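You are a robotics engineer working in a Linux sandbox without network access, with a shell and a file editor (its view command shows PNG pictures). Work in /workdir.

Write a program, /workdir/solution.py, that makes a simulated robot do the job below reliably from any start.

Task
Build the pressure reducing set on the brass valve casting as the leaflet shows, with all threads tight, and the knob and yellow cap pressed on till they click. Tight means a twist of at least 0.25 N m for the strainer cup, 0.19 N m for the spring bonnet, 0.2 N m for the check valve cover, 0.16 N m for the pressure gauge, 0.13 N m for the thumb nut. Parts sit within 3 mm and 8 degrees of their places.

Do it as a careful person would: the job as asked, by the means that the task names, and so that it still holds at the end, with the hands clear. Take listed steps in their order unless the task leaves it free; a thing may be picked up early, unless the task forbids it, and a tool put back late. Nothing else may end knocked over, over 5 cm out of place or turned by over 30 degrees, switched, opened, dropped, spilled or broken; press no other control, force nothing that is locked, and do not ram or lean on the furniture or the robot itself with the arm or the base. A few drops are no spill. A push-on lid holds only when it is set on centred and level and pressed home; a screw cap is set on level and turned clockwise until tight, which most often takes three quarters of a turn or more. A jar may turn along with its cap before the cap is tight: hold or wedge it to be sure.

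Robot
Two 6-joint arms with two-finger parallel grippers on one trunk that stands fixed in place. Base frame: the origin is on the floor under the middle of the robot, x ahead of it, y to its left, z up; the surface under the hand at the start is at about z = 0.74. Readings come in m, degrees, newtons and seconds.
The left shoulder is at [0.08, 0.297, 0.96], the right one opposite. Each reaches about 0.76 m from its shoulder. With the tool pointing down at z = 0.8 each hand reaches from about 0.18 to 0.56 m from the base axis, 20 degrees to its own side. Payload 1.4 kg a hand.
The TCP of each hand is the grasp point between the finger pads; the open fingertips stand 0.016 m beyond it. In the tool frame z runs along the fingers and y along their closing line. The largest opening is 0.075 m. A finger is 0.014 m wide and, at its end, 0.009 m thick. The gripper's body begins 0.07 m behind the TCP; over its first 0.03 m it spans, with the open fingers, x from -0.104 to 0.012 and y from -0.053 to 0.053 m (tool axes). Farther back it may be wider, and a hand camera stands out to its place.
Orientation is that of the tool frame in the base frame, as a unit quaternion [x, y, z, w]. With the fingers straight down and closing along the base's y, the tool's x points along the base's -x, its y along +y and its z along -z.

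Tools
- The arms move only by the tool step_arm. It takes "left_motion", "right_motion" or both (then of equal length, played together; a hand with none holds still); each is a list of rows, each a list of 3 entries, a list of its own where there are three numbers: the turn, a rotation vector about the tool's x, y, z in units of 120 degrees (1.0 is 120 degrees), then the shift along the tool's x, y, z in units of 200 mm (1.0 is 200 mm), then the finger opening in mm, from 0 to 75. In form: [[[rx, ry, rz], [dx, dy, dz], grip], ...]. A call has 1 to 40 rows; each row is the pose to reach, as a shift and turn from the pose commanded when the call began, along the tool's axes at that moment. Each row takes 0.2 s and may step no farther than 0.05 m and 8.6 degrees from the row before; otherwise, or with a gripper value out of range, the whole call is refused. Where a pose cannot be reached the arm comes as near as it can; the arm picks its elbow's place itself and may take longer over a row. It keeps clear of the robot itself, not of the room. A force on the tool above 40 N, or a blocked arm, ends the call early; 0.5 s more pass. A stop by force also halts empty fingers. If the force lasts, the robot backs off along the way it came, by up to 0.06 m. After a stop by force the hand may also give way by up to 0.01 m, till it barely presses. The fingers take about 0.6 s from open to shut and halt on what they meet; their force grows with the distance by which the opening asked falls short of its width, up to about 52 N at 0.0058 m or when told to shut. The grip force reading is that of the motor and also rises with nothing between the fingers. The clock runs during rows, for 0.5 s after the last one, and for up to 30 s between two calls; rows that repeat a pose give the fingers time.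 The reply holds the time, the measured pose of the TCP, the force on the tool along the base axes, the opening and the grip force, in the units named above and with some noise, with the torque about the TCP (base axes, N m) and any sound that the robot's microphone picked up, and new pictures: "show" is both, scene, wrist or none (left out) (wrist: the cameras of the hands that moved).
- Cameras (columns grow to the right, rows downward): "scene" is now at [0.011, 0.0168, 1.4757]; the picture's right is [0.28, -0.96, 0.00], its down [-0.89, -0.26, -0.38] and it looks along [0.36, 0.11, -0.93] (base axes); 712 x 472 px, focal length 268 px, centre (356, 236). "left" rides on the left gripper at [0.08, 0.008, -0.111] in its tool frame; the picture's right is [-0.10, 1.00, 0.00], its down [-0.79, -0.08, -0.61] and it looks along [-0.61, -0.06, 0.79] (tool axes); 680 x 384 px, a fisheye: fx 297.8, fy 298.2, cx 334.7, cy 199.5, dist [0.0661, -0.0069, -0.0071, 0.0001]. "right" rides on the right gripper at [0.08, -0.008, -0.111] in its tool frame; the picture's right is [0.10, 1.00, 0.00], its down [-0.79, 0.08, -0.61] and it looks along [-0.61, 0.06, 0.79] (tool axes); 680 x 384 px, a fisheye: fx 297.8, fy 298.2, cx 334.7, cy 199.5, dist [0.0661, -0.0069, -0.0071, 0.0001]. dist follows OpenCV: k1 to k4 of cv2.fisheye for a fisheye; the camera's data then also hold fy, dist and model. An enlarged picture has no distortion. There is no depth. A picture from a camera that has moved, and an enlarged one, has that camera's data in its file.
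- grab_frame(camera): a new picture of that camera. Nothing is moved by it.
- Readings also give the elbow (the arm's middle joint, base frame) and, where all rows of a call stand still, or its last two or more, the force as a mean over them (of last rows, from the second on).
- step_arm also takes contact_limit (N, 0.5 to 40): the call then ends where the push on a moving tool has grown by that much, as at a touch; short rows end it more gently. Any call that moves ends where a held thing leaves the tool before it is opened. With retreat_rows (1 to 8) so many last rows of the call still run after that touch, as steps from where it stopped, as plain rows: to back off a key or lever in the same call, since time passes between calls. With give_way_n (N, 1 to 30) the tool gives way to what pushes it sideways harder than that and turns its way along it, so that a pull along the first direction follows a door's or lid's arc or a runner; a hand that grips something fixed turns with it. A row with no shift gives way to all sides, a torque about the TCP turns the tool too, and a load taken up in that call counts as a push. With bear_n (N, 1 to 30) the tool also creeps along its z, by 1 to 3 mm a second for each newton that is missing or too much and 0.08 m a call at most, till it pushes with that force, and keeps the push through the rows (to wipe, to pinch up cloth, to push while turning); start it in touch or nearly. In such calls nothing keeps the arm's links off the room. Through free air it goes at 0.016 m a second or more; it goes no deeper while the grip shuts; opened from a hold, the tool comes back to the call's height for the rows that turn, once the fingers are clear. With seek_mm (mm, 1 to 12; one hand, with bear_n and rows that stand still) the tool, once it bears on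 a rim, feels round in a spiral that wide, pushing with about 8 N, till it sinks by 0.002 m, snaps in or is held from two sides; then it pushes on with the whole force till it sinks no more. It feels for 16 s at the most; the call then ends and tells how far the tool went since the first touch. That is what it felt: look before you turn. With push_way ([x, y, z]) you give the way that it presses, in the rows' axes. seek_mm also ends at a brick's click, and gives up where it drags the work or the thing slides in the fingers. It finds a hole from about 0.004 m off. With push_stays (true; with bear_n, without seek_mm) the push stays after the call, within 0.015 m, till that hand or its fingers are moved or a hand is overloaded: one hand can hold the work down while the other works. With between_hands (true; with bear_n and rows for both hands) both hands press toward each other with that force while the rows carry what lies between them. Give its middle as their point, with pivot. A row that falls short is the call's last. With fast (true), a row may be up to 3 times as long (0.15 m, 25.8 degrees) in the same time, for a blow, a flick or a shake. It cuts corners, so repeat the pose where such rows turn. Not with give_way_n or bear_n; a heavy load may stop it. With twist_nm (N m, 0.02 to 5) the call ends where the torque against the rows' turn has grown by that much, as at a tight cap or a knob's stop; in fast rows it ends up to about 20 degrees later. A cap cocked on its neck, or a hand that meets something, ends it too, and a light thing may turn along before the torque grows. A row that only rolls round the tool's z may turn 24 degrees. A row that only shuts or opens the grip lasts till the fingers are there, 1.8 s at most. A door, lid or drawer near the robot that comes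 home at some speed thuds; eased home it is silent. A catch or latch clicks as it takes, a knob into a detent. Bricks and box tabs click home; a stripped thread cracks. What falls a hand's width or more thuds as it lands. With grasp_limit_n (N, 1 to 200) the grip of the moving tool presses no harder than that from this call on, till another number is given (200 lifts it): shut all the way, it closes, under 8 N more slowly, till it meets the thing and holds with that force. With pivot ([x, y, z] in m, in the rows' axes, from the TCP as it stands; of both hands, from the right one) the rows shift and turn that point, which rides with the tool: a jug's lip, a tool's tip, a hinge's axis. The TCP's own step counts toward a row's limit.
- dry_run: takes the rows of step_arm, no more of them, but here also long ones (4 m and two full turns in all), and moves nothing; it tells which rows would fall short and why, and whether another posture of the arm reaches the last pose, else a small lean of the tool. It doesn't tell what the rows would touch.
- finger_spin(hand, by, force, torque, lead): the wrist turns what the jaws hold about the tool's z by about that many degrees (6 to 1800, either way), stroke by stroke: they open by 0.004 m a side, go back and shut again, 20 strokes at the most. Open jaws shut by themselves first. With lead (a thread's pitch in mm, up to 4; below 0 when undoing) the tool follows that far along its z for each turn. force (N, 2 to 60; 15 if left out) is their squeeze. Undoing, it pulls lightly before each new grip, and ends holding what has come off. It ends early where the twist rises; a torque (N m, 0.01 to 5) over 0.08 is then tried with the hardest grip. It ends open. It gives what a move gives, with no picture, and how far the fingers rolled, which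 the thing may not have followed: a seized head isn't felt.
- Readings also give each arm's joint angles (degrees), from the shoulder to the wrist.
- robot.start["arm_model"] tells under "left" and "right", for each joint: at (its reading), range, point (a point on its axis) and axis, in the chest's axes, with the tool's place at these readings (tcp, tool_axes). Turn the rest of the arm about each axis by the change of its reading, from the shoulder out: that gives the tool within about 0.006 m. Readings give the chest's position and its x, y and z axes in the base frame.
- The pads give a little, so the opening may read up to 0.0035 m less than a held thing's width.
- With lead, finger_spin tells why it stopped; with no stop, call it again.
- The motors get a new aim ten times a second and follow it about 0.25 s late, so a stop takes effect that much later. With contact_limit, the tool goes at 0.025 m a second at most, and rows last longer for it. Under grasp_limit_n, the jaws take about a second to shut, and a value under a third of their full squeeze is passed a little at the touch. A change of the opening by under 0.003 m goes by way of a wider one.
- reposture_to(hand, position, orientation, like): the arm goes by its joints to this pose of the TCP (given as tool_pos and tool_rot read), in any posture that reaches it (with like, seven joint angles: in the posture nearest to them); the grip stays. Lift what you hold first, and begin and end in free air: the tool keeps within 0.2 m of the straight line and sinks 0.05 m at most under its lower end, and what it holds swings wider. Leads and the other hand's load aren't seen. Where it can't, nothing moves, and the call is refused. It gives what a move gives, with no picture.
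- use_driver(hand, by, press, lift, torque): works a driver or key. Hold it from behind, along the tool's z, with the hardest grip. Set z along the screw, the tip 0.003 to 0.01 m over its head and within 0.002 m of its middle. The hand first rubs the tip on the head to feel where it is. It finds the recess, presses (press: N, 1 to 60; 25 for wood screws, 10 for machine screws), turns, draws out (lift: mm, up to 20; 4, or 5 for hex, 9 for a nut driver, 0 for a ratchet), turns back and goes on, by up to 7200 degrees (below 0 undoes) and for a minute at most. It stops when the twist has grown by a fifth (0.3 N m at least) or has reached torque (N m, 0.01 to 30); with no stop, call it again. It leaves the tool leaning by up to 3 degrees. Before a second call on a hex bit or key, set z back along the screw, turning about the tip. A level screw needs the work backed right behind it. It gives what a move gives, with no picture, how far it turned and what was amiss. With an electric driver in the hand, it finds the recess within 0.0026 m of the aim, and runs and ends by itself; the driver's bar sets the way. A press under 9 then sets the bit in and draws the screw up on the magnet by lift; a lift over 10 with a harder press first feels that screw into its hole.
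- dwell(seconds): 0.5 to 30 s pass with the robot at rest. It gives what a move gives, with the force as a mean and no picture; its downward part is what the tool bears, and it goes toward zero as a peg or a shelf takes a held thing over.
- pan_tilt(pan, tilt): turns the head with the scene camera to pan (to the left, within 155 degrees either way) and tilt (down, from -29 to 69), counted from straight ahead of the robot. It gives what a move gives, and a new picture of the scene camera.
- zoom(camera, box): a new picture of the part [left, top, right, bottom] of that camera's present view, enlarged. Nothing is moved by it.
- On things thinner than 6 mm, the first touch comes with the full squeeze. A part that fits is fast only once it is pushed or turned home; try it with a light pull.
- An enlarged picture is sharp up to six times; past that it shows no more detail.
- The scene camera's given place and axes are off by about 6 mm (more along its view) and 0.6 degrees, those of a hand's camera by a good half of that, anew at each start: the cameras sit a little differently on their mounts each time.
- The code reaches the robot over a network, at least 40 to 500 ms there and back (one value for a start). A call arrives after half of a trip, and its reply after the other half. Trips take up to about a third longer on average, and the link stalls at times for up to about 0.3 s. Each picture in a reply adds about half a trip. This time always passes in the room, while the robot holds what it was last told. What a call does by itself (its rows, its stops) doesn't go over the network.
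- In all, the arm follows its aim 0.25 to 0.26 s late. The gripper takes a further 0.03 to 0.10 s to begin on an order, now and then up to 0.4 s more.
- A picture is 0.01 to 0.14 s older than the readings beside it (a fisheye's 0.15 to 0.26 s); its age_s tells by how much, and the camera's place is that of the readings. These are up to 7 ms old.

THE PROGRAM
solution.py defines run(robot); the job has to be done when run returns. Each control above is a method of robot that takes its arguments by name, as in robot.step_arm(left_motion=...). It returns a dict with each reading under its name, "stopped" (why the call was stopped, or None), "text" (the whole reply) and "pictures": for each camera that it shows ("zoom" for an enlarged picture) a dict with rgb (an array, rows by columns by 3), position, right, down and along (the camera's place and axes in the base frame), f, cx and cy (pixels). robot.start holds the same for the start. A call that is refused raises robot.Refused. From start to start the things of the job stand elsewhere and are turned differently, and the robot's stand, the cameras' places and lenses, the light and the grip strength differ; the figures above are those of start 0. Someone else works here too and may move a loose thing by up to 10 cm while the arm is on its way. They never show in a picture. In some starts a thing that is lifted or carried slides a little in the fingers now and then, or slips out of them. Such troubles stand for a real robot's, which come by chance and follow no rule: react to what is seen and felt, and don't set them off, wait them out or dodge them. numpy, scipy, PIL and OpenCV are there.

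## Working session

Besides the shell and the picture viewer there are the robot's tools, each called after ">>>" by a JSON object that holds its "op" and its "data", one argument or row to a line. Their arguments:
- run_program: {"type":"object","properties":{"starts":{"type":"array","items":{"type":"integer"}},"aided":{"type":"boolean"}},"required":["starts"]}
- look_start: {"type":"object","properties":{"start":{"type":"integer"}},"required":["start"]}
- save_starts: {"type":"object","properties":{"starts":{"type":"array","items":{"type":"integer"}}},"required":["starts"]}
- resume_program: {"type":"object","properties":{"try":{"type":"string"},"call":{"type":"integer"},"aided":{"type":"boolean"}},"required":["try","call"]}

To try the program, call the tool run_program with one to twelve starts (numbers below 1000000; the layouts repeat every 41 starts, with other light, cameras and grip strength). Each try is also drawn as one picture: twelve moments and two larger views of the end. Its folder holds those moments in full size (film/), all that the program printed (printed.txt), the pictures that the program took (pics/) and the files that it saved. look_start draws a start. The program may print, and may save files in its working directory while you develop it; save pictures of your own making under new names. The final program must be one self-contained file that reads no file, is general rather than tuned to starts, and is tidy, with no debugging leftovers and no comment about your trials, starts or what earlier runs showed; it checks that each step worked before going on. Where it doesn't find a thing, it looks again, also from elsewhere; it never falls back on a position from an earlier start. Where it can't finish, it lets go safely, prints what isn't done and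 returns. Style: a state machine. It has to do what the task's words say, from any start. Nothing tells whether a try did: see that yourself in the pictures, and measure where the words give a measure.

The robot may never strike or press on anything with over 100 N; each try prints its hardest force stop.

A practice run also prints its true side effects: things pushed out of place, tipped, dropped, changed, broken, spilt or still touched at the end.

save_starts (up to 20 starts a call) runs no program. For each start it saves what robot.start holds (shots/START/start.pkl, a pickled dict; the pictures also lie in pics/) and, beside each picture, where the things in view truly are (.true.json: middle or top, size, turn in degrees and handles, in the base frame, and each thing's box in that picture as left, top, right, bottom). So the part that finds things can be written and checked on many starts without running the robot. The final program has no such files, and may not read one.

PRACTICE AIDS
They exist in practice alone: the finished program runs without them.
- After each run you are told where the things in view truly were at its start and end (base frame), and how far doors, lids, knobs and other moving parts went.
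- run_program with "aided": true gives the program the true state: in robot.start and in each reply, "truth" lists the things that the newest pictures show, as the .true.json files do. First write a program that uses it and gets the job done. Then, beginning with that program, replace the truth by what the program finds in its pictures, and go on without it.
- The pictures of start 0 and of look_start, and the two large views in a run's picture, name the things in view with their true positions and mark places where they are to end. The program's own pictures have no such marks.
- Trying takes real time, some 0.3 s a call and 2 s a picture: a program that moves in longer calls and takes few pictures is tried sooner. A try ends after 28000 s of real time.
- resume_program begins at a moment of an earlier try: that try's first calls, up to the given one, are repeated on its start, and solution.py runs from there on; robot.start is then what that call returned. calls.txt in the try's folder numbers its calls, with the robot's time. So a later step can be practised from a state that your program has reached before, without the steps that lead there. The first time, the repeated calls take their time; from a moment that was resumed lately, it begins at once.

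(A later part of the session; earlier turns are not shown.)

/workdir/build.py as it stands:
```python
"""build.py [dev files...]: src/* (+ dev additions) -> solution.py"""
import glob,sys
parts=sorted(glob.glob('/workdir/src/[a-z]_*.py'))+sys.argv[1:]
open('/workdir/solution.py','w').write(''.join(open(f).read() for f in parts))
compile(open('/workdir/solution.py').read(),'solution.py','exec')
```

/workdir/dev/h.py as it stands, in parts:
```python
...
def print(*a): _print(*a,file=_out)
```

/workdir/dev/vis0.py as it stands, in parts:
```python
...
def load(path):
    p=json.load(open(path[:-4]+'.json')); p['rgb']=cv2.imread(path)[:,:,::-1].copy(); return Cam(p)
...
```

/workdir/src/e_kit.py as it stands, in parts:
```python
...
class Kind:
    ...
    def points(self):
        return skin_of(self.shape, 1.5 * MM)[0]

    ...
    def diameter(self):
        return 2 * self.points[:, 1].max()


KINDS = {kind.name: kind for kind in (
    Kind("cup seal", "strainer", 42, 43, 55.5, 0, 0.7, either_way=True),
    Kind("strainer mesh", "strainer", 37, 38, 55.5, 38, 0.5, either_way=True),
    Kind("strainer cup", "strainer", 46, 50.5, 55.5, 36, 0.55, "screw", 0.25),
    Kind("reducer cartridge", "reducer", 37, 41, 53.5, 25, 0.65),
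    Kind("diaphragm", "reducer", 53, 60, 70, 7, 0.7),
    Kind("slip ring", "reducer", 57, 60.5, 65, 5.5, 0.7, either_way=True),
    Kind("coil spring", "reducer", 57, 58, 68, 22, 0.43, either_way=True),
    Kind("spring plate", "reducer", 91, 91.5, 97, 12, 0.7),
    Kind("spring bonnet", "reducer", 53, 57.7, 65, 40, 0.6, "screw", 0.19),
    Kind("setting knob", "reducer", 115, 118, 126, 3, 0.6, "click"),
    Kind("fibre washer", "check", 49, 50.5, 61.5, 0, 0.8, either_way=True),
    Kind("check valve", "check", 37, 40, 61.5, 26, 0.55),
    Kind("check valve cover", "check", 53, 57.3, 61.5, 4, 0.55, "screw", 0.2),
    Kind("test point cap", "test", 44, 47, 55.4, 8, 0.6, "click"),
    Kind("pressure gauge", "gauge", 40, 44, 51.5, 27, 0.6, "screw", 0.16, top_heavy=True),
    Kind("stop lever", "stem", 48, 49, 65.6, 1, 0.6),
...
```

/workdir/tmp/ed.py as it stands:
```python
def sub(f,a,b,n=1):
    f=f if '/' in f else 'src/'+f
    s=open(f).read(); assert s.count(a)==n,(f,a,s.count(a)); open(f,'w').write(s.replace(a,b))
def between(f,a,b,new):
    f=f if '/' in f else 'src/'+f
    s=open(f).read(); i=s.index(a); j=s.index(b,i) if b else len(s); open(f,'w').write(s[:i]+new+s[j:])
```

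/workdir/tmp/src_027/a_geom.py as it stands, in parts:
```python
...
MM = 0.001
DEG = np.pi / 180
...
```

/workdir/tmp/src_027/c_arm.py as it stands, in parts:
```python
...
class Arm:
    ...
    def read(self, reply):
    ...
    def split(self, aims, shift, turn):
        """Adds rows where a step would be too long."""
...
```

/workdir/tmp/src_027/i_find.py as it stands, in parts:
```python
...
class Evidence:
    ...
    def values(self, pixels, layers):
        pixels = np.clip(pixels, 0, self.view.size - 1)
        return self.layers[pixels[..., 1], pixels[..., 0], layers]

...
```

```bash
cd /workdir && grep -n "^def \|^class \|^    def " src/a_geom.py src/b_bench.py | sed 's/src\///' | cut -c1-120; sed -n 120,254p src/d_shapes.py; cat dev/rp.py
```

```text
a_geom.py:19:class Trouble(Exception):
a_geom.py:25:def norm(v):
a_geom.py:29:def unit(v):
a_geom.py:34:def cross(a, b):
a_geom.py:41:def rot(vector):
a_geom.py:45:def rotvec(R):
a_geom.py:53:def rot_z(angle):
a_geom.py:57:def rot_between(a, b):
a_geom.py:65:def across(a):
a_geom.py:69:def angle_between(a, b):
a_geom.py:73:def heading(angle):
a_geom.py:77:def azimuth(v):
a_geom.py:81:def wrap(angle):
a_geom.py:85:def at_height(point, z):
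a_geom.py:89:def from_quaternion(q):
a_geom.py:94:def to_quaternion(R):
a_geom.py:99:def gauss_newton(residual, x, step, rounds=3):
a_geom.py:111:class View:
a_geom.py:114:    def __init__(self, picture):
a_geom.py:125:    def posed(self, p, R):
a_geom.py:130:    def _stretch(self, angle):
a_geom.py:134:    def project(self, points):
a_geom.py:142:    def ray(self, pixels):
a_geom.py:152:    def on_plane(self, pixels, z):
a_geom.py:155:    def shows(self, pixels, margin=0):
a_geom.py:158:    def scale(self, point):
a_geom.py:164:def hit_plane(origin, rays, z):
a_geom.py:168:def sample(image, pixels):
a_geom.py:177:def blur(image, sigma):
a_geom.py:181:def shrink(mask, size):
a_geom.py:185:def grow(mask, size):
a_geom.py:189:def tone(view, sigma):
a_geom.py:197:def find_edges(view, points, tangents, reach, usable=None):
a_geom.py:224:def fit_edges(model, x, sigma, reaches, noise=0.4 * MM):
b_bench.py:12:def plane_grid(origin, shape, step, z):
b_bench.py:17:def in_strips(function, grid):
b_bench.py:22:def warp(image, view, grid):
b_bench.py:26:def mat_mask(rgb):
b_bench.py:31:def wood_mask(rgb):
b_bench.py:36:class Board:
b_bench.py:39:    def __init__(self, centre, yaw):
b_bench.py:42:    def to_world(self, local):
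b_bench.py:45:    def outside(self, points):
b_bench.py:49:    def to_local(self, points):
b_bench.py:52:    def in_work_area(self, points):
b_bench.py:57:def match_pattern(vote, origin, step, boxes, degrees):
b_bench.py:73:def outline_board(tiles):
b_bench.py:85:def fit_board(tiles):
b_bench.py:119:def mat_texture(view, grid):
b_bench.py:130:class MatMap:
b_bench.py:133:    def __init__(self, tiles):
b_bench.py:140:    def add(self, view):
b_bench.py:154:    def window(low, high):
b_bench.py:158:    def match(self, view, search, half=16):
b_bench.py:187:    def locate(self, view, searches):
        for a, b, c in itertools.combinations(self.corners, 3):
            for normal in unit(cross(b - a, c - a) * [[1e6], [-1e6]]):
                if norm(normal) > 0.9 and np.max((self.corners - a) @ normal) < 1e-7:
                    planes.append([*normal, -normal @ a])
        self.planes = np.unique(np.round(planes, 5), axis=0)

    def distance(self, points):
        return np.max(points @ self.planes[:, :3].T + self.planes[:, 3], -1)


class Group:
    """Shapes joined rigidly; each piece is a shape, or a shape with its place and turn."""

    def __init__(self, *pieces):
        self.pieces = [Solid(*piece) if isinstance(piece, tuple) else Solid(piece) for piece in pieces]

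    def distance(self, points):
        return np.min([piece.distance(points) for piece in self.pieces], 0)

    def edges(self, eye, spacing):
        return tuple(map(np.concatenate, zip(*[piece.all_edges(eye, spacing) for piece in self.pieces])))

    def skin(self, spacing):
        return tuple(map(np.concatenate, zip(*[piece.skin(spacing) for piece in self.pieces])))


@lru_cache(maxsize=None)
def skin_of(shape, spacing):
    points, normals, colours = shape.skin(spacing)
    outside = shape.distance(points) > -0.2 * MM
    return points[outside], normals[outside], colours[outside]


@lru_cache(maxsize=None)
def ball_of(shape):
    points = shape.corners if isinstance(shape, Hull) else skin_of(shape, 3 * MM)[0]
    middle = (points.min(0) + points.max(0)) / 2
    return middle, norm(points - middle).max() + 2 * MM


class Solid:
    """A shape at a pose."""

    def __init__(self, shape, p=(0, 0, 0), R=np.eye(3)):
        self.shape, self.p, self.R = shape, np.array(p, float), R

    @property
    def axis(self):
        return self.R[:, 2]

    @property
    def middle(self):
        return self.at(ball_of(self.shape)[0])

    @property
    def size(self):
        return ball_of(self.shape)[1]

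    def pieces(self):
        if not isinstance(self.shape, Group):
            return [self]
        return [piece.carried(self.p, self.R) for piece in self.shape.pieces]

    def at(self, local):
        return self.p + np.asarray(local) @ self.R.T

    def local(self, points):
        return (points - self.p) @ self.R

    def carried(self, p, R):
        """The solid after it was given relative to a frame, and that frame is at this pose."""
        return Solid(self.shape, p + R @ self.p, R @ self.R)

    def turned(self, pivot, R):
        return Solid(self.shape, pivot + R @ (self.p - pivot), R @ self.R)

    def relative(self, p, R):
        return Solid(self.shape, R.T @ (self.p - p), R.T @ self.R)

    def distance(self, points):
        return self.shape.distance(self.local(points))

    def all_edges(self, eye, spacing):
        points, tangents = self.shape.edges(self.local(eye), spacing)
        return self.at(points), tangents @ self.R.T

    def skin(self, spacing):
        points, normals, colours = skin_of(self.shape, spacing)
        return self.at(points), normals @ self.R.T, colours

    def hides(self, points, eye, margin=-0.15 * MM):
        """Which of the points lie behind this solid."""
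        rays, middle, size = unit(eye - points), self.middle, self.size + max(margin, 0)
        along = np.sum((middle - points) * rays, 1)
        half = np.sqrt(np.maximum(size ** 2 - norm(middle - points) ** 2 + along ** 2, 0))
        near = (half > 0) & (along + half > 0)
        hidden = np.zeros(len(points), bool)
        if near.any():
            first, last = np.maximum(along - half, 0)[near], (along + half)[near]
            depths = first[:, None] + (last - first)[:, None] * np.linspace(0.1, 1, 24) ** 1.7
            hidden[near] = self.distance(points[near, None] + depths[..., None] * rays[near, None]).min(1) < margin
        return hidden

    def edges(self, eye, spacing, others=()):
        """The edges that can be seen from the eye, and their tangents."""
        points, tangents = self.all_edges(eye, spacing)
        seen = ~self.hides(points, eye) & (self.distance(points) > -0.2 * MM)
        for other in others:
            seen[seen] = ~other.hides(points[seen], eye, 0.5 * MM)
        return points[seen], tangents[seen]


def refine(solid, views, shift, turn, reaches, others=(), frame=np.eye(3)):
    """Fits a solid's pose to the pictures' edges.

    shift and turn tell how far the pose may be off, along and about the frame's axes.
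    Gives the solid, and the share of its edges that were met.
    """
    middle = solid.middle

    def posed(x):
        R = rot(frame @ x[3:])
        return Solid(solid.shape, middle + frame @ x[:3] + R @ (solid.p - middle), R @ solid.R)

    def model(x):
        now, entries = posed(x), []
        for view in views:
            points, tangents = now.edges(view.p, max(1.2 * MM, now.size / 50), others)
            entries.append((lambda x, view=view, local=now.local(points): (view, posed(x).at(local)),
                            tangents, None))
        return entries

    sigma = np.maximum(np.r_[np.broadcast_to(shift, 3), np.broadcast_to(turn, 3)], 1e-6)
    x, share, _ = fit_edges(model, np.zeros(6), sigma, np.array(reaches) * MM)
    return posed(x), share
"""replay helpers"""
exec(open('/workdir/dev/calls.py').read())
@lru_cache(maxsize=None)
def picmap(folder):
    ns=[n for n,k,*_ in calls(folder) if k in('grab_frame','zoom','pan_tilt')]
    fs=sorted((f for f in glob.glob(f'/workdir/runs/{folder}/pics/*.png') if not os.path.basename(f).startswith('000')),key=lambda f:int(os.path.basename(f).split('_')[0]))
    assert abs(len(ns)-len(fs))<2,(len(ns),len(fs)); return dict(zip(ns,fs))
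def recs(folder): return pickle.load(open(f'/workdir/runs/{folder}/REC.pkl','rb'))
def view_of(folder,r,key):
    n,p,R=r['views'][key]; return load(picmap(folder)[n]).posed(p,R)
def fitted_of(r):
    c=Solid(CASTING,*r['casting']); return c,{n:Solid(SHAPES[n],[KINDS[n].port,0,KINDS[n].seat],rot_z(np.pi)).carried(c.p,c.R) for n in r['fitted']}
def draw(v,*solids,others=(),colours=((255,0,255),(255,255,0),(0,255,255),(255,80,0)),sp=2*MM):
    im=v.rgb.copy()
    for s,c in zip(solids,itertools.cycle(colours)):
        for u in np.clip(v.project(s.edges(v.p,sp,others)[0]),-99,9999): cv2.circle(im,(int(u[0]*16),int(u[1]*16)),14,c,-1,cv2.LINE_AA,4)
    return im
def label(im,t): cv2.putText(im,t,(3,16),0,0.55,(255,255,0),2); return im
def fit(im,w=450,h=254): return cv2.resize(im,(w,h),interpolation=cv2.INTER_AREA)
class FakeArm:
    def __init__(s,hand,p,R,w): s.hand,s.pose,s.width=hand,(p,R),w
class FakeRig:
    def __init__(s,f,r): s.f,s.r=f,r
    def hand_view(s,*a): return view_of(s.f,s.r,'wide'),True
    def hand_zoom(s,*a): return view_of(s.f,s.r,'zoom')
def scene_of(f,r):
    S=object.__new__(Scene); S.rig=FakeRig(f,r); S.board=Board(*r['board']); S.casting=Solid(CASTING,*r['casting']); S.leaflet=r['leaflet'] and Solid(LEAFLET,*r['leaflet'])
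    S.fitted=list(r['fitted']); S.loose={n:Solid(SHAPES[n],*v) for n,v in r['loose'].items()}
    S.pegs=[p.carried(S.board.centre,rot_z(S.board.yaw)) for p in PEGS]; S.reserved=[]; S.ruled_out=[]; return S
def head_sets(folder):
    """[(n, wide, tiles)] for each head survey of a run, with the corrected head pose"""
    pm=picmap(folder); ns=sorted(pm); out=[]; corr=None
    for i,n in enumerate(ns):
        if pm[n].endswith('scene.png') and i+12<len(ns):
            V=[load(pm[m]) for m in ns[i:i+13]]
            if corr is None: corr=fit_board(V[1:])
            V=[v.posed(v.p+UP*corr[1],corr[2]@v.R) for v in V]; yield ns[i+12],V[0],V[1:]
```

```bash
cd /workdir && for s in 2 3 4 5 6 7 8 9 11 12 13 16; do echo "-- $s $(awk '/^== slip ring/{f=1} /^== coil/{f=0} f' runs/027_start$s/OUT.txt | grep -E 'enter|SEEN' | cut -c1-130 | head -2 | tr '\n' ' ')"; done; echo; for s in 3 4 5 6 7 12 13; do awk '/^== pressure gauge/{f=1} /^== stop/{f=0} f' runs/027_start$s/OUT.txt | grep -E 'fasten' | cut -c1-420; done
```

```text
-- 2     enter True L[ 0.5 -0.1 73.1] S[-0.8  0.3 62.7]  start 60 n 456     SEEN dz 0.1 tilt 1 sh 0.92 TRUE [-1.  2.] dz 0 tilt 0  t 637 n 466 
-- 3     enter True L[-0.6 -0.2 71.9] S[-1.4 -0.6 64. ] E[ 0.4  0.2 58.1] start 60 n 559     SEEN dz 0.5 tilt 0 sh 0.94 TRUE [-1.21  1.99] dz 0 tilt 0  t 726 n 570 
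-- 4     enter True L[ 0.   0.4 73.2] S[-0.5  0.1 62.9] E[-0.5  1.9 57.6] start 60 n 537     SEEN dz 1.2 tilt 0 sh 0.93 TRUE [-0.16  1.  ] dz 0 tilt 0  t 894 n 548 
-- 5     enter True L[-1.1  0.4 72. ] S[-2.1 -0.3 63.8] E[-1.3 -0.9 62.4] start 60 n 549     SEEN None sh 0.47 TRUE [-1.17  2.88] dz -1 tilt 14 BAD t 751 n 559 
-- 6     enter True L[-0.  -0.2 72.7] S[-0.2 -0.  62. ]  start 60 n 488     SEEN dz 0.7 tilt 0 sh 0.95 TRUE [-1.47  0.96] dz 0 tilt 0  t 677 n 498 
-- 7     enter True L[ 0.7 -0.  72.1] S[ 0.4 -0.  61.9]  start 60 n 516     SEEN dz 0.9 tilt 0 sh 0.95 TRUE [-0.31 -1.98] dz 0 tilt 0  t 753 n 526 
-- 8     enter True L[ 0.6  0.3 72.8] S[-0.2 -0.1 62.1]  start 60 n 480     SEEN dz 0.7 tilt 0 sh 0.94 TRUE [0.22 1.74] dz 0 tilt 0  t 611 n 490 
-- 9     enter True L[ 0.1  0.3 71.7] S[-0.3  0.2 62.4]  start 60 n 446     SEEN dz 1.3 tilt 0 sh 0.93 TRUE [-0.1 -2. ] dz 0 tilt 0  t 602 n 456 
-- 11     enter True L[-0.5  0.1 72.6] S[-2.7  0.5 62.8]  start 60 n 450     SEEN None sh 0.49 TRUE [-1.22  1.9 ] dz -2 tilt 15 BAD t 656 n 460 
-- 12     enter True L[ 0.2 -0.6 72.7] S[-2.3 -0.8 63.5] E[ 1.3 -2.5 58.8] start 60 n 527     SEEN dz 0.6 tilt 0 sh 0.95 TRUE [-0.62  1.93] dz 0 tilt 0  t 627 n 537 
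-- 13     enter True L[-0.8  0.4 70.5] S[-1.3 -0.1 63.9] E[ 0.4 -0.9 58.2] start 60 n 616     SEEN dz 0.6 tilt 0 sh 0.92 TRUE [ 0.02 -1.84] dz 0 tilt 0  t 813 n 627 
-- 16     enter True L[-0.7  0.2 71.8] S[-1.7  0.1 63.4] E[ 0.4  0.2 59.1] start 60 n 504     SEEN dz 0.4 tilt 0 sh 0.92 TRUE [-0.83  1.88] dz 0 tilt 0  t 671 n 514 

    fasten True 125 175 175 175 175 84 80 78 11! [ -4 11 23 34 34 45 66 ]True [-0.9 -3.5 39.7] F 1
    fasten True 120 185 185 185 185 51 63! [ 4 6 5 2 10 5 10 6 6 9 6 11 9 7 8 5 7 3 7 11 6 6 ]False 2! [ 4 5 9 6 4 6 5 3 8 8 6 4 6 9 5 8 7 6 4 5 3 8 ]False 35! [ 12 23 26 29 31 33 33 36 32 37 37 53 ]True [ 1.1 -1.6 39.8] F 2
    fasten True 125 150 150 150 150 150 35 13! [ 6 9 7 8 6 9 12 8 7 7 7 9 9 10 9 9 12 10 9 9 10 8 ]False 70 51! [ 17 25 31 33 37 32 36 33 44 55 ]True [ 0.3 -1.4 39.6] F 1
    fasten True 124 175 175 175 174 86 78 78 7! [ -3 17 29 31 34 35 32 33 51 ]True [ 2.8 -5.1 39.2] F 2
    fasten True 25 24 24 25 25 25 25 25 26 26 25 25 25 25 25 25 25 25 25 25 25 24 25 25 24 25 25 26 25 25 25 25 25 25 25 25 15 25 25 25 24 24 25 17! [ 30 28 33 33 31 32 58 ]True [ 2.1 -1.4 41.8] F 1
    fasten True 105 181 181 180 180 83 38! [ 6 8 7 6 9 6 13 8 10 3 7 11 9 7 8 8 7 11 8 9 9 9 ]False 28 65! [ 16 23 32 32 31 31 31 35 32 37 32 42 64 ]True [ 1.8 -1.7 39.7] F -0
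    fasten False 193! 234 226! 234 23 6! [ 5 8 14 6 12 8 5 3 8 10 8 12 6 9 8 11 11 7 10 8 10 9 ]False 2! [ 8 7 9 9 11 7 8 11 7 9 11 11 7 12 6 11 10 7 11 10 8 11 ]False 3! [ 5 8 12 11 11 8 12 8 11 12 12 9 12 8 9 10 13 11 8 9 8 8 ]False -126 -234 -235 -235 -235 -235 [-1.4  0.3 43.3] F 1
    fasten True 205 235 235 234 80 2! [ 7 7 6 15 12 11 9 10 10 10 12 9 10 13 8 11 9 12 12 11 7 12 ]False 54! [ 11 7 10 7 7 9 10 10 5 8 10 9 12 11 10 7 10 9 8 12 10 10 ]False 1! [ 9 8 5 10 6 8 0 5 4 8 8 6 7 4 6 31 53 ]True [ 2.6  5.6 35.3] F -0
```

```bash
cd /workdir && for k in "strainer cup:reducer" "spring bonnet:setting" "check valve cover:test" "thumb nut:END"; do a=${k%%:*}; b=${k##*:}; echo "## $a"; for s in 3 4 6 7 12 13; do awk -v a="== $a" -v b="== $b" 'index($0,a)==1{f=1} index($0,b)==1{f=0} f' runs/027_start$s/OUT.txt | grep -E 'fasten' | cut -c11-230; done; done
```

```text
## strainer cup
 True 125 244 245 245 171 51! [ 16 28 36 37 41 40 55 54 ]True [ 2.1 -0.1 45. ] F 2
 False 125 245 245 [-0.1 -0.5 48.1] F 0
 True 124 245 48 4! [ 6 7 9 7 7 12 8 6 8 8 8 7 9 8 8 6 9 6 4 9 8 8 ]False 2! [ 7 13 13 21 19 22 25 29 35 38 41 46 45 58 ]True [ 0.8 -0.1 44.7] F 2
 True 125 240 240 240 185 50! [ 21 28 33 32 37 38 51 40 42 50 46 48 49 50 46 48 46 49 63 ]True [ 4.1 -4.2 42.5] F 1
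 True 190 239 239 240 121 63! [ 2 17 20 23 43 40 36 45 47 55 ]True [  6.4 -10.5  44.7] F 1
 True 124 250 250 249 156 50! [ 10 20 32 34 34 43 45 50 48 36 56 61 ]True [ 1.3  2.8 45.3] F 1
 True 125 240 240 240 186 53 1! [ 13 24 39 42 44 45 52 49 ]True [ 2.2 -5.5 46.4] F 1
## spring bonnet
 True 165 240 240 240 191! [ 21 35 37 39 42 40 57 ]True [-2.2 -3.3 54.2] F 0
 True 104 240 240 239 239 5! [ -6 11 24 29 28 34 31 34 33 37 34 40 55 ]True [ 3.6 -0.5 52.4] F 1
 True 174 245 245 245 163! [ 4 20 31 37 38 40 34 39 50 ]True [ 6.7 -0.4 51.5] F 2
 True 224 239 239 240 129! [ -3 14 28 34 35 36 37 40 39 35 41 45 62 ]True [ 6.3  0.1 51.5] F 1
 True 180 245 245 245 156! [ -1 19 32 40 40 40 42 40 51 ]True [ 2.7 -0.6 53.3] F 1
 True 120 240 240 240 235! [ 31 34 37 38 65 ]True [ 0.2 -1.  54.2] F 2
## check valve cover
 True 60 80 80 80 80 80 80 80 80 80 80 80 42 38 56! [ 7 16 10 16 15 22 26 29 29 37 35 44 46 ]True [-0.8  0.6 50.8] F 0
 False 69 84 85 85 85 [-0.   0.2 55.2] F -0
 True 69 85 84 85 84 84 82 79 13! [ 1 19 21 25 30 29 33 27 25 21 20 7 17 24 30 36 41 42 44 43 49 ]True [-0.4  1.7 48.1] F 1
 True 60 80 80 80 79 80 80 80 79 80 80 80 45 34 53! [ 7 14 20 21 25 30 34 37 44 50 ]True [ 1.4  1.4 50.6] F 2
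 True 64 85 85 85 85 85 85 85 85 85 85 70 79 21! [ 8 23 23 29 25 33 46 42 48 56 ]True [ 1.5 -1.5 50.5] F 1
 True 79 100 100 100 100 100 100 100 100 100 78 22 4! [ 9 20 28 27 32 38 35 35 33 26 27 22 18 11 17 22 33 38 43 35 48 48 ]True [-0.7 -0.4 48.5] F -0
 True 85 105 105 105 105 105 104 105 105 59 46 64! [ 10 25 32 32 29 27 22 17 14 21 28 35 38 47 47 ]True [-2.  -0.9 48.9] F 0
## thumb nut
 True 99 175 175 175 175 175 175 175 175 175 175 175 85 10! [ 22 41 52 ]True [ 1.6  1.3 56.1] F 1
 False 105 160 160 [-0.3  0.  60.6] F -1
 True 105 155 155 155 156 155 155 155 155 155 155 30 67! [ 13 23 26 27 26 37 36 31 37 39 ]True [ 1.8  1.  55.2] F 2
 True 120 160 160 160 160 160 160 160 160 160 160 160 160 71 78 3! [ 20 24 25 24 21 21 31 29 28 27 31 28 35 35 34 30 38 41 ]True [10.9  1.8 54. ] F 2
 True 75 125 125 124 125 125 125 124 125 126 125 125 125 125 125 125 124 18! [ 5 18 30 31 31 35 30 33 31 28 26 27 22 21 18 18 15 14 11 8 -1 -1 ]False 13! [ -1 16 20 27 34 35 40 46 ]True [ 0.1 -0.6 52.1] F 0
 True 99 165 165 165 165 165 165 165 165 165 165 165 165 31 63! [ 17 20 24 25 27 34 31 32 34 37 36 39 40 ]True [ 2.4  1.5 55.6] F -0
 True 70 120 120 120 120 120 120 120 120 120 120 120 120 120 119 119 120 120 75! [ 7 15 14 21 23 23 22 25 25 25 30 32 30 33 35 35 38 43 ]True [ 1.1 -0.4 53.8] F 1
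```

```bash
cd /workdir && cat > tmp/e1.py <<'EOF'
exec(open('tmp/ed.py').read())
# ---- kit
sub('e_kit.py','''        return 2 * self.points[:, 1].max()
''','''        return 2 * self.points[:, 1].max()

    @cached_property
    def steady(self):
        """The tilt from which the part safely falls back on its foot."""
        foot = self.points[self.points[:, 2] < 0.5 * MM, 1].max()
        return 3 * DEG if self.top_heavy else np.clip(np.arctan2(foot, self.points[:, 2].mean()) / 2, 10 * DEG, 24 * DEG)

    @cached_property
    def rest_tilts(self):
        """The part's tilts as it rests on its foot, on its side and on its head."""
        tilts = np.arange(70, 116) * DEG if self.round else np.array([np.pi / 2])
        depths = (self.points.mean(0) - self.points)[:, ::2] @ [np.sin(tilts), np.cos(tilts)]
        return 0.0, tilts[depths.max(0).argmin()], np.pi
''')
sub('e_kit.py','"reducer", 57, 60.5, 65, 5.5','"reducer", 57, 58.5, 65, 5.5')
sub('e_kit.py','53, 57.7, 65, 40','53, 57.5, 65, 40')
sub('e_kit.py','53, 57.3, 61.5, 4','53, 57.5, 61.5, 4')
sub('e_kit.py','40, 44, 51.5, 27','40, 44.5, 51.5, 27')
EOF
python3 tmp/e1.py && python3 build.py && cat dev/calls.py | head -20 && python3 - <<'EOF'
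exec(open('/workdir/dev/rp.py').read())
for k in KINDS.values(): print(k.name, round(k.steady/DEG), np.round(np.array(k.rest_tilts)/DEG), f'com {k.points[:,2].mean()*1000:.1f}')
import json,glob
for f in sorted(glob.glob('shots/*/*scene*.true.json')+glob.glob('shots/*/pics/*scene*.true.json')):
    d=json.load(open(f)); d=d if isinstance(d,list) else d.get('things',d)
    for o in d:
        if isinstance(o,dict) and 60<o.get('tilt',0)<170: print(f.split('/')[1],o['name'],o['tilt'],end='; ')
EOF
```

```text
exec(open('/workdir/dev/dl.py').read())
def calls(folder):
    out=[]
    with open(f'/workdir/runs/{folder}/CALLS.pkl','rb') as f:
        while True:
            try: out.append(pickle.load(f))
            except EOFError: return out
def q_of(r,h): return inverse(h,np.array(r[h+'_tool_pos']),from_quaternion(r[h+'_tool_rot']))
def steps(folder,h):
    """(n, kind, q0, aim0, aim1, q1, reply, kw) for moves with known aims"""
    C=calls(folder); q=None; out=[]
    for i,(n,k,kw,r,aims) in enumerate(C):
        if h+'_tool_pos' not in r: continue
        q1=q_of(r,h); mine=kw.get('hand')==h or h+'_motion' in kw
        if mine and q is not None and aims and i+1<len(C) and C[i+1][4][h] is not None: out.append((n,k,q,aims[h],C[i+1][4][h],q1,r,kw))
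        q=q1
    return out
cup seal 24 [  0. 115. 180.] com 1.8
strainer mesh 10 [  0.  90. 180.] com 30.0
strainer cup 18 [  0.  93. 180.] com 30.7
reducer cartridge 20 [  0.  90. 180.] com 12.7
diaphragm 24 [  0. 115. 180.] com 4.1
slip ring 24 [  0.  90. 180.] com 5.0
coil spring 16 [  0.  90. 180.] com 20.0
spring plate 24 [  0. 115. 180.] com 7.6
spring bonnet 20 [  0.  99. 180.] com 30.2
setting knob 24 [  0.  90. 180.] com 8.7
fibre washer 24 [  0. 115. 180.] com 1.6
check valve 16 [  0.  90. 180.] com 15.8
check valve cover 24 [  0. 105. 180.] com 12.9
test point cap 21 [  0.  90. 180.] com 8.3
pressure gauge 3 [  0.  70. 180.] com 28.0
stop lever 24 [  0.  90. 180.] com 5.8
thumb nut 19 [  0.  90. 180.] com 7.7
0 spring bonnet 99; 10 strainer cup 93; 12 strainer cup 93; 13 reducer cartridge 90; 13 strainer cup 93; 14 check valve cover 102; 15 reducer cartridge 90; 3 check valve 90; 4 spring bonnet 99; 5 check valve 90; 7 test point cap 89; 9 check valve cover 102; 
```

```bash
cd /workdir && cat > tmp/e2.py <<'EOF'
exec(open('tmp/ed.py').read())
between('e_kit.py','''    @cached_property
    def steady(self):''','''

KINDS =''','''    @cached_property
    def lies(self):
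        """The tilts at which the part can rest, upright first, each with how far off it may be let go."""
        tilts = np.arange(-1, 182) * DEG
        section = (self.points.mean(0) - self.points)[:, 1:]
        bends = np.diff(np.sign(np.diff(np.max(section @ [np.sin(tilts), np.cos(tilts)], 0))))
        lows, peaks = tilts[1:-1][bends > 0], tilts[1:-1][bends < 0]
        slacks = np.minimum(np.abs(lows[:, None] - peaks).min(1) / 2, 24 * DEG)
        return [(low, 3 * DEG if self.top_heavy and not low else slack)
                for low, slack in zip(lows, slacks) if slack > 4 * DEG]
''')
EOF
python3 tmp/e2.py && python3 build.py && python3 - <<'EOF'
exec(open('/workdir/dev/rp.py').read())
for k in KINDS.values(): print(k.name, [(round(a/DEG),round(b/DEG)) for a,b in k.lies])
EOF
```

```text
cup seal [(0, 24), (180, 24)]
strainer mesh [(0, 10), (90, 24), (180, 10)]
strainer cup [(0, 18), (93, 24), (180, 14)]
reducer cartridge [(0, 20), (90, 24), (180, 7)]
diaphragm [(0, 24), (180, 24)]
slip ring [(0, 24), (90, 8), (180, 24)]
coil spring [(0, 16), (90, 24), (180, 17)]
spring plate [(0, 24), (130, 14), (180, 11)]
spring bonnet [(0, 20), (99, 24), (180, 4)]
setting knob [(0, 24), (90, 12), (180, 24)]
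fibre washer [(0, 24), (180, 24)]
check valve [(0, 16), (90, 24), (180, 9)]
check valve cover [(0, 24), (105, 18), (180, 19)]
test point cap [(0, 22), (90, 23), (180, 20)]
pressure gauge [(0, 3), (61, 10), (90, 5), (180, 24)]
stop lever [(0, 24), (90, 10), (180, 24)]
thumb nut [(0, 19), (54, 8), (90, 8), (180, 24)]
```

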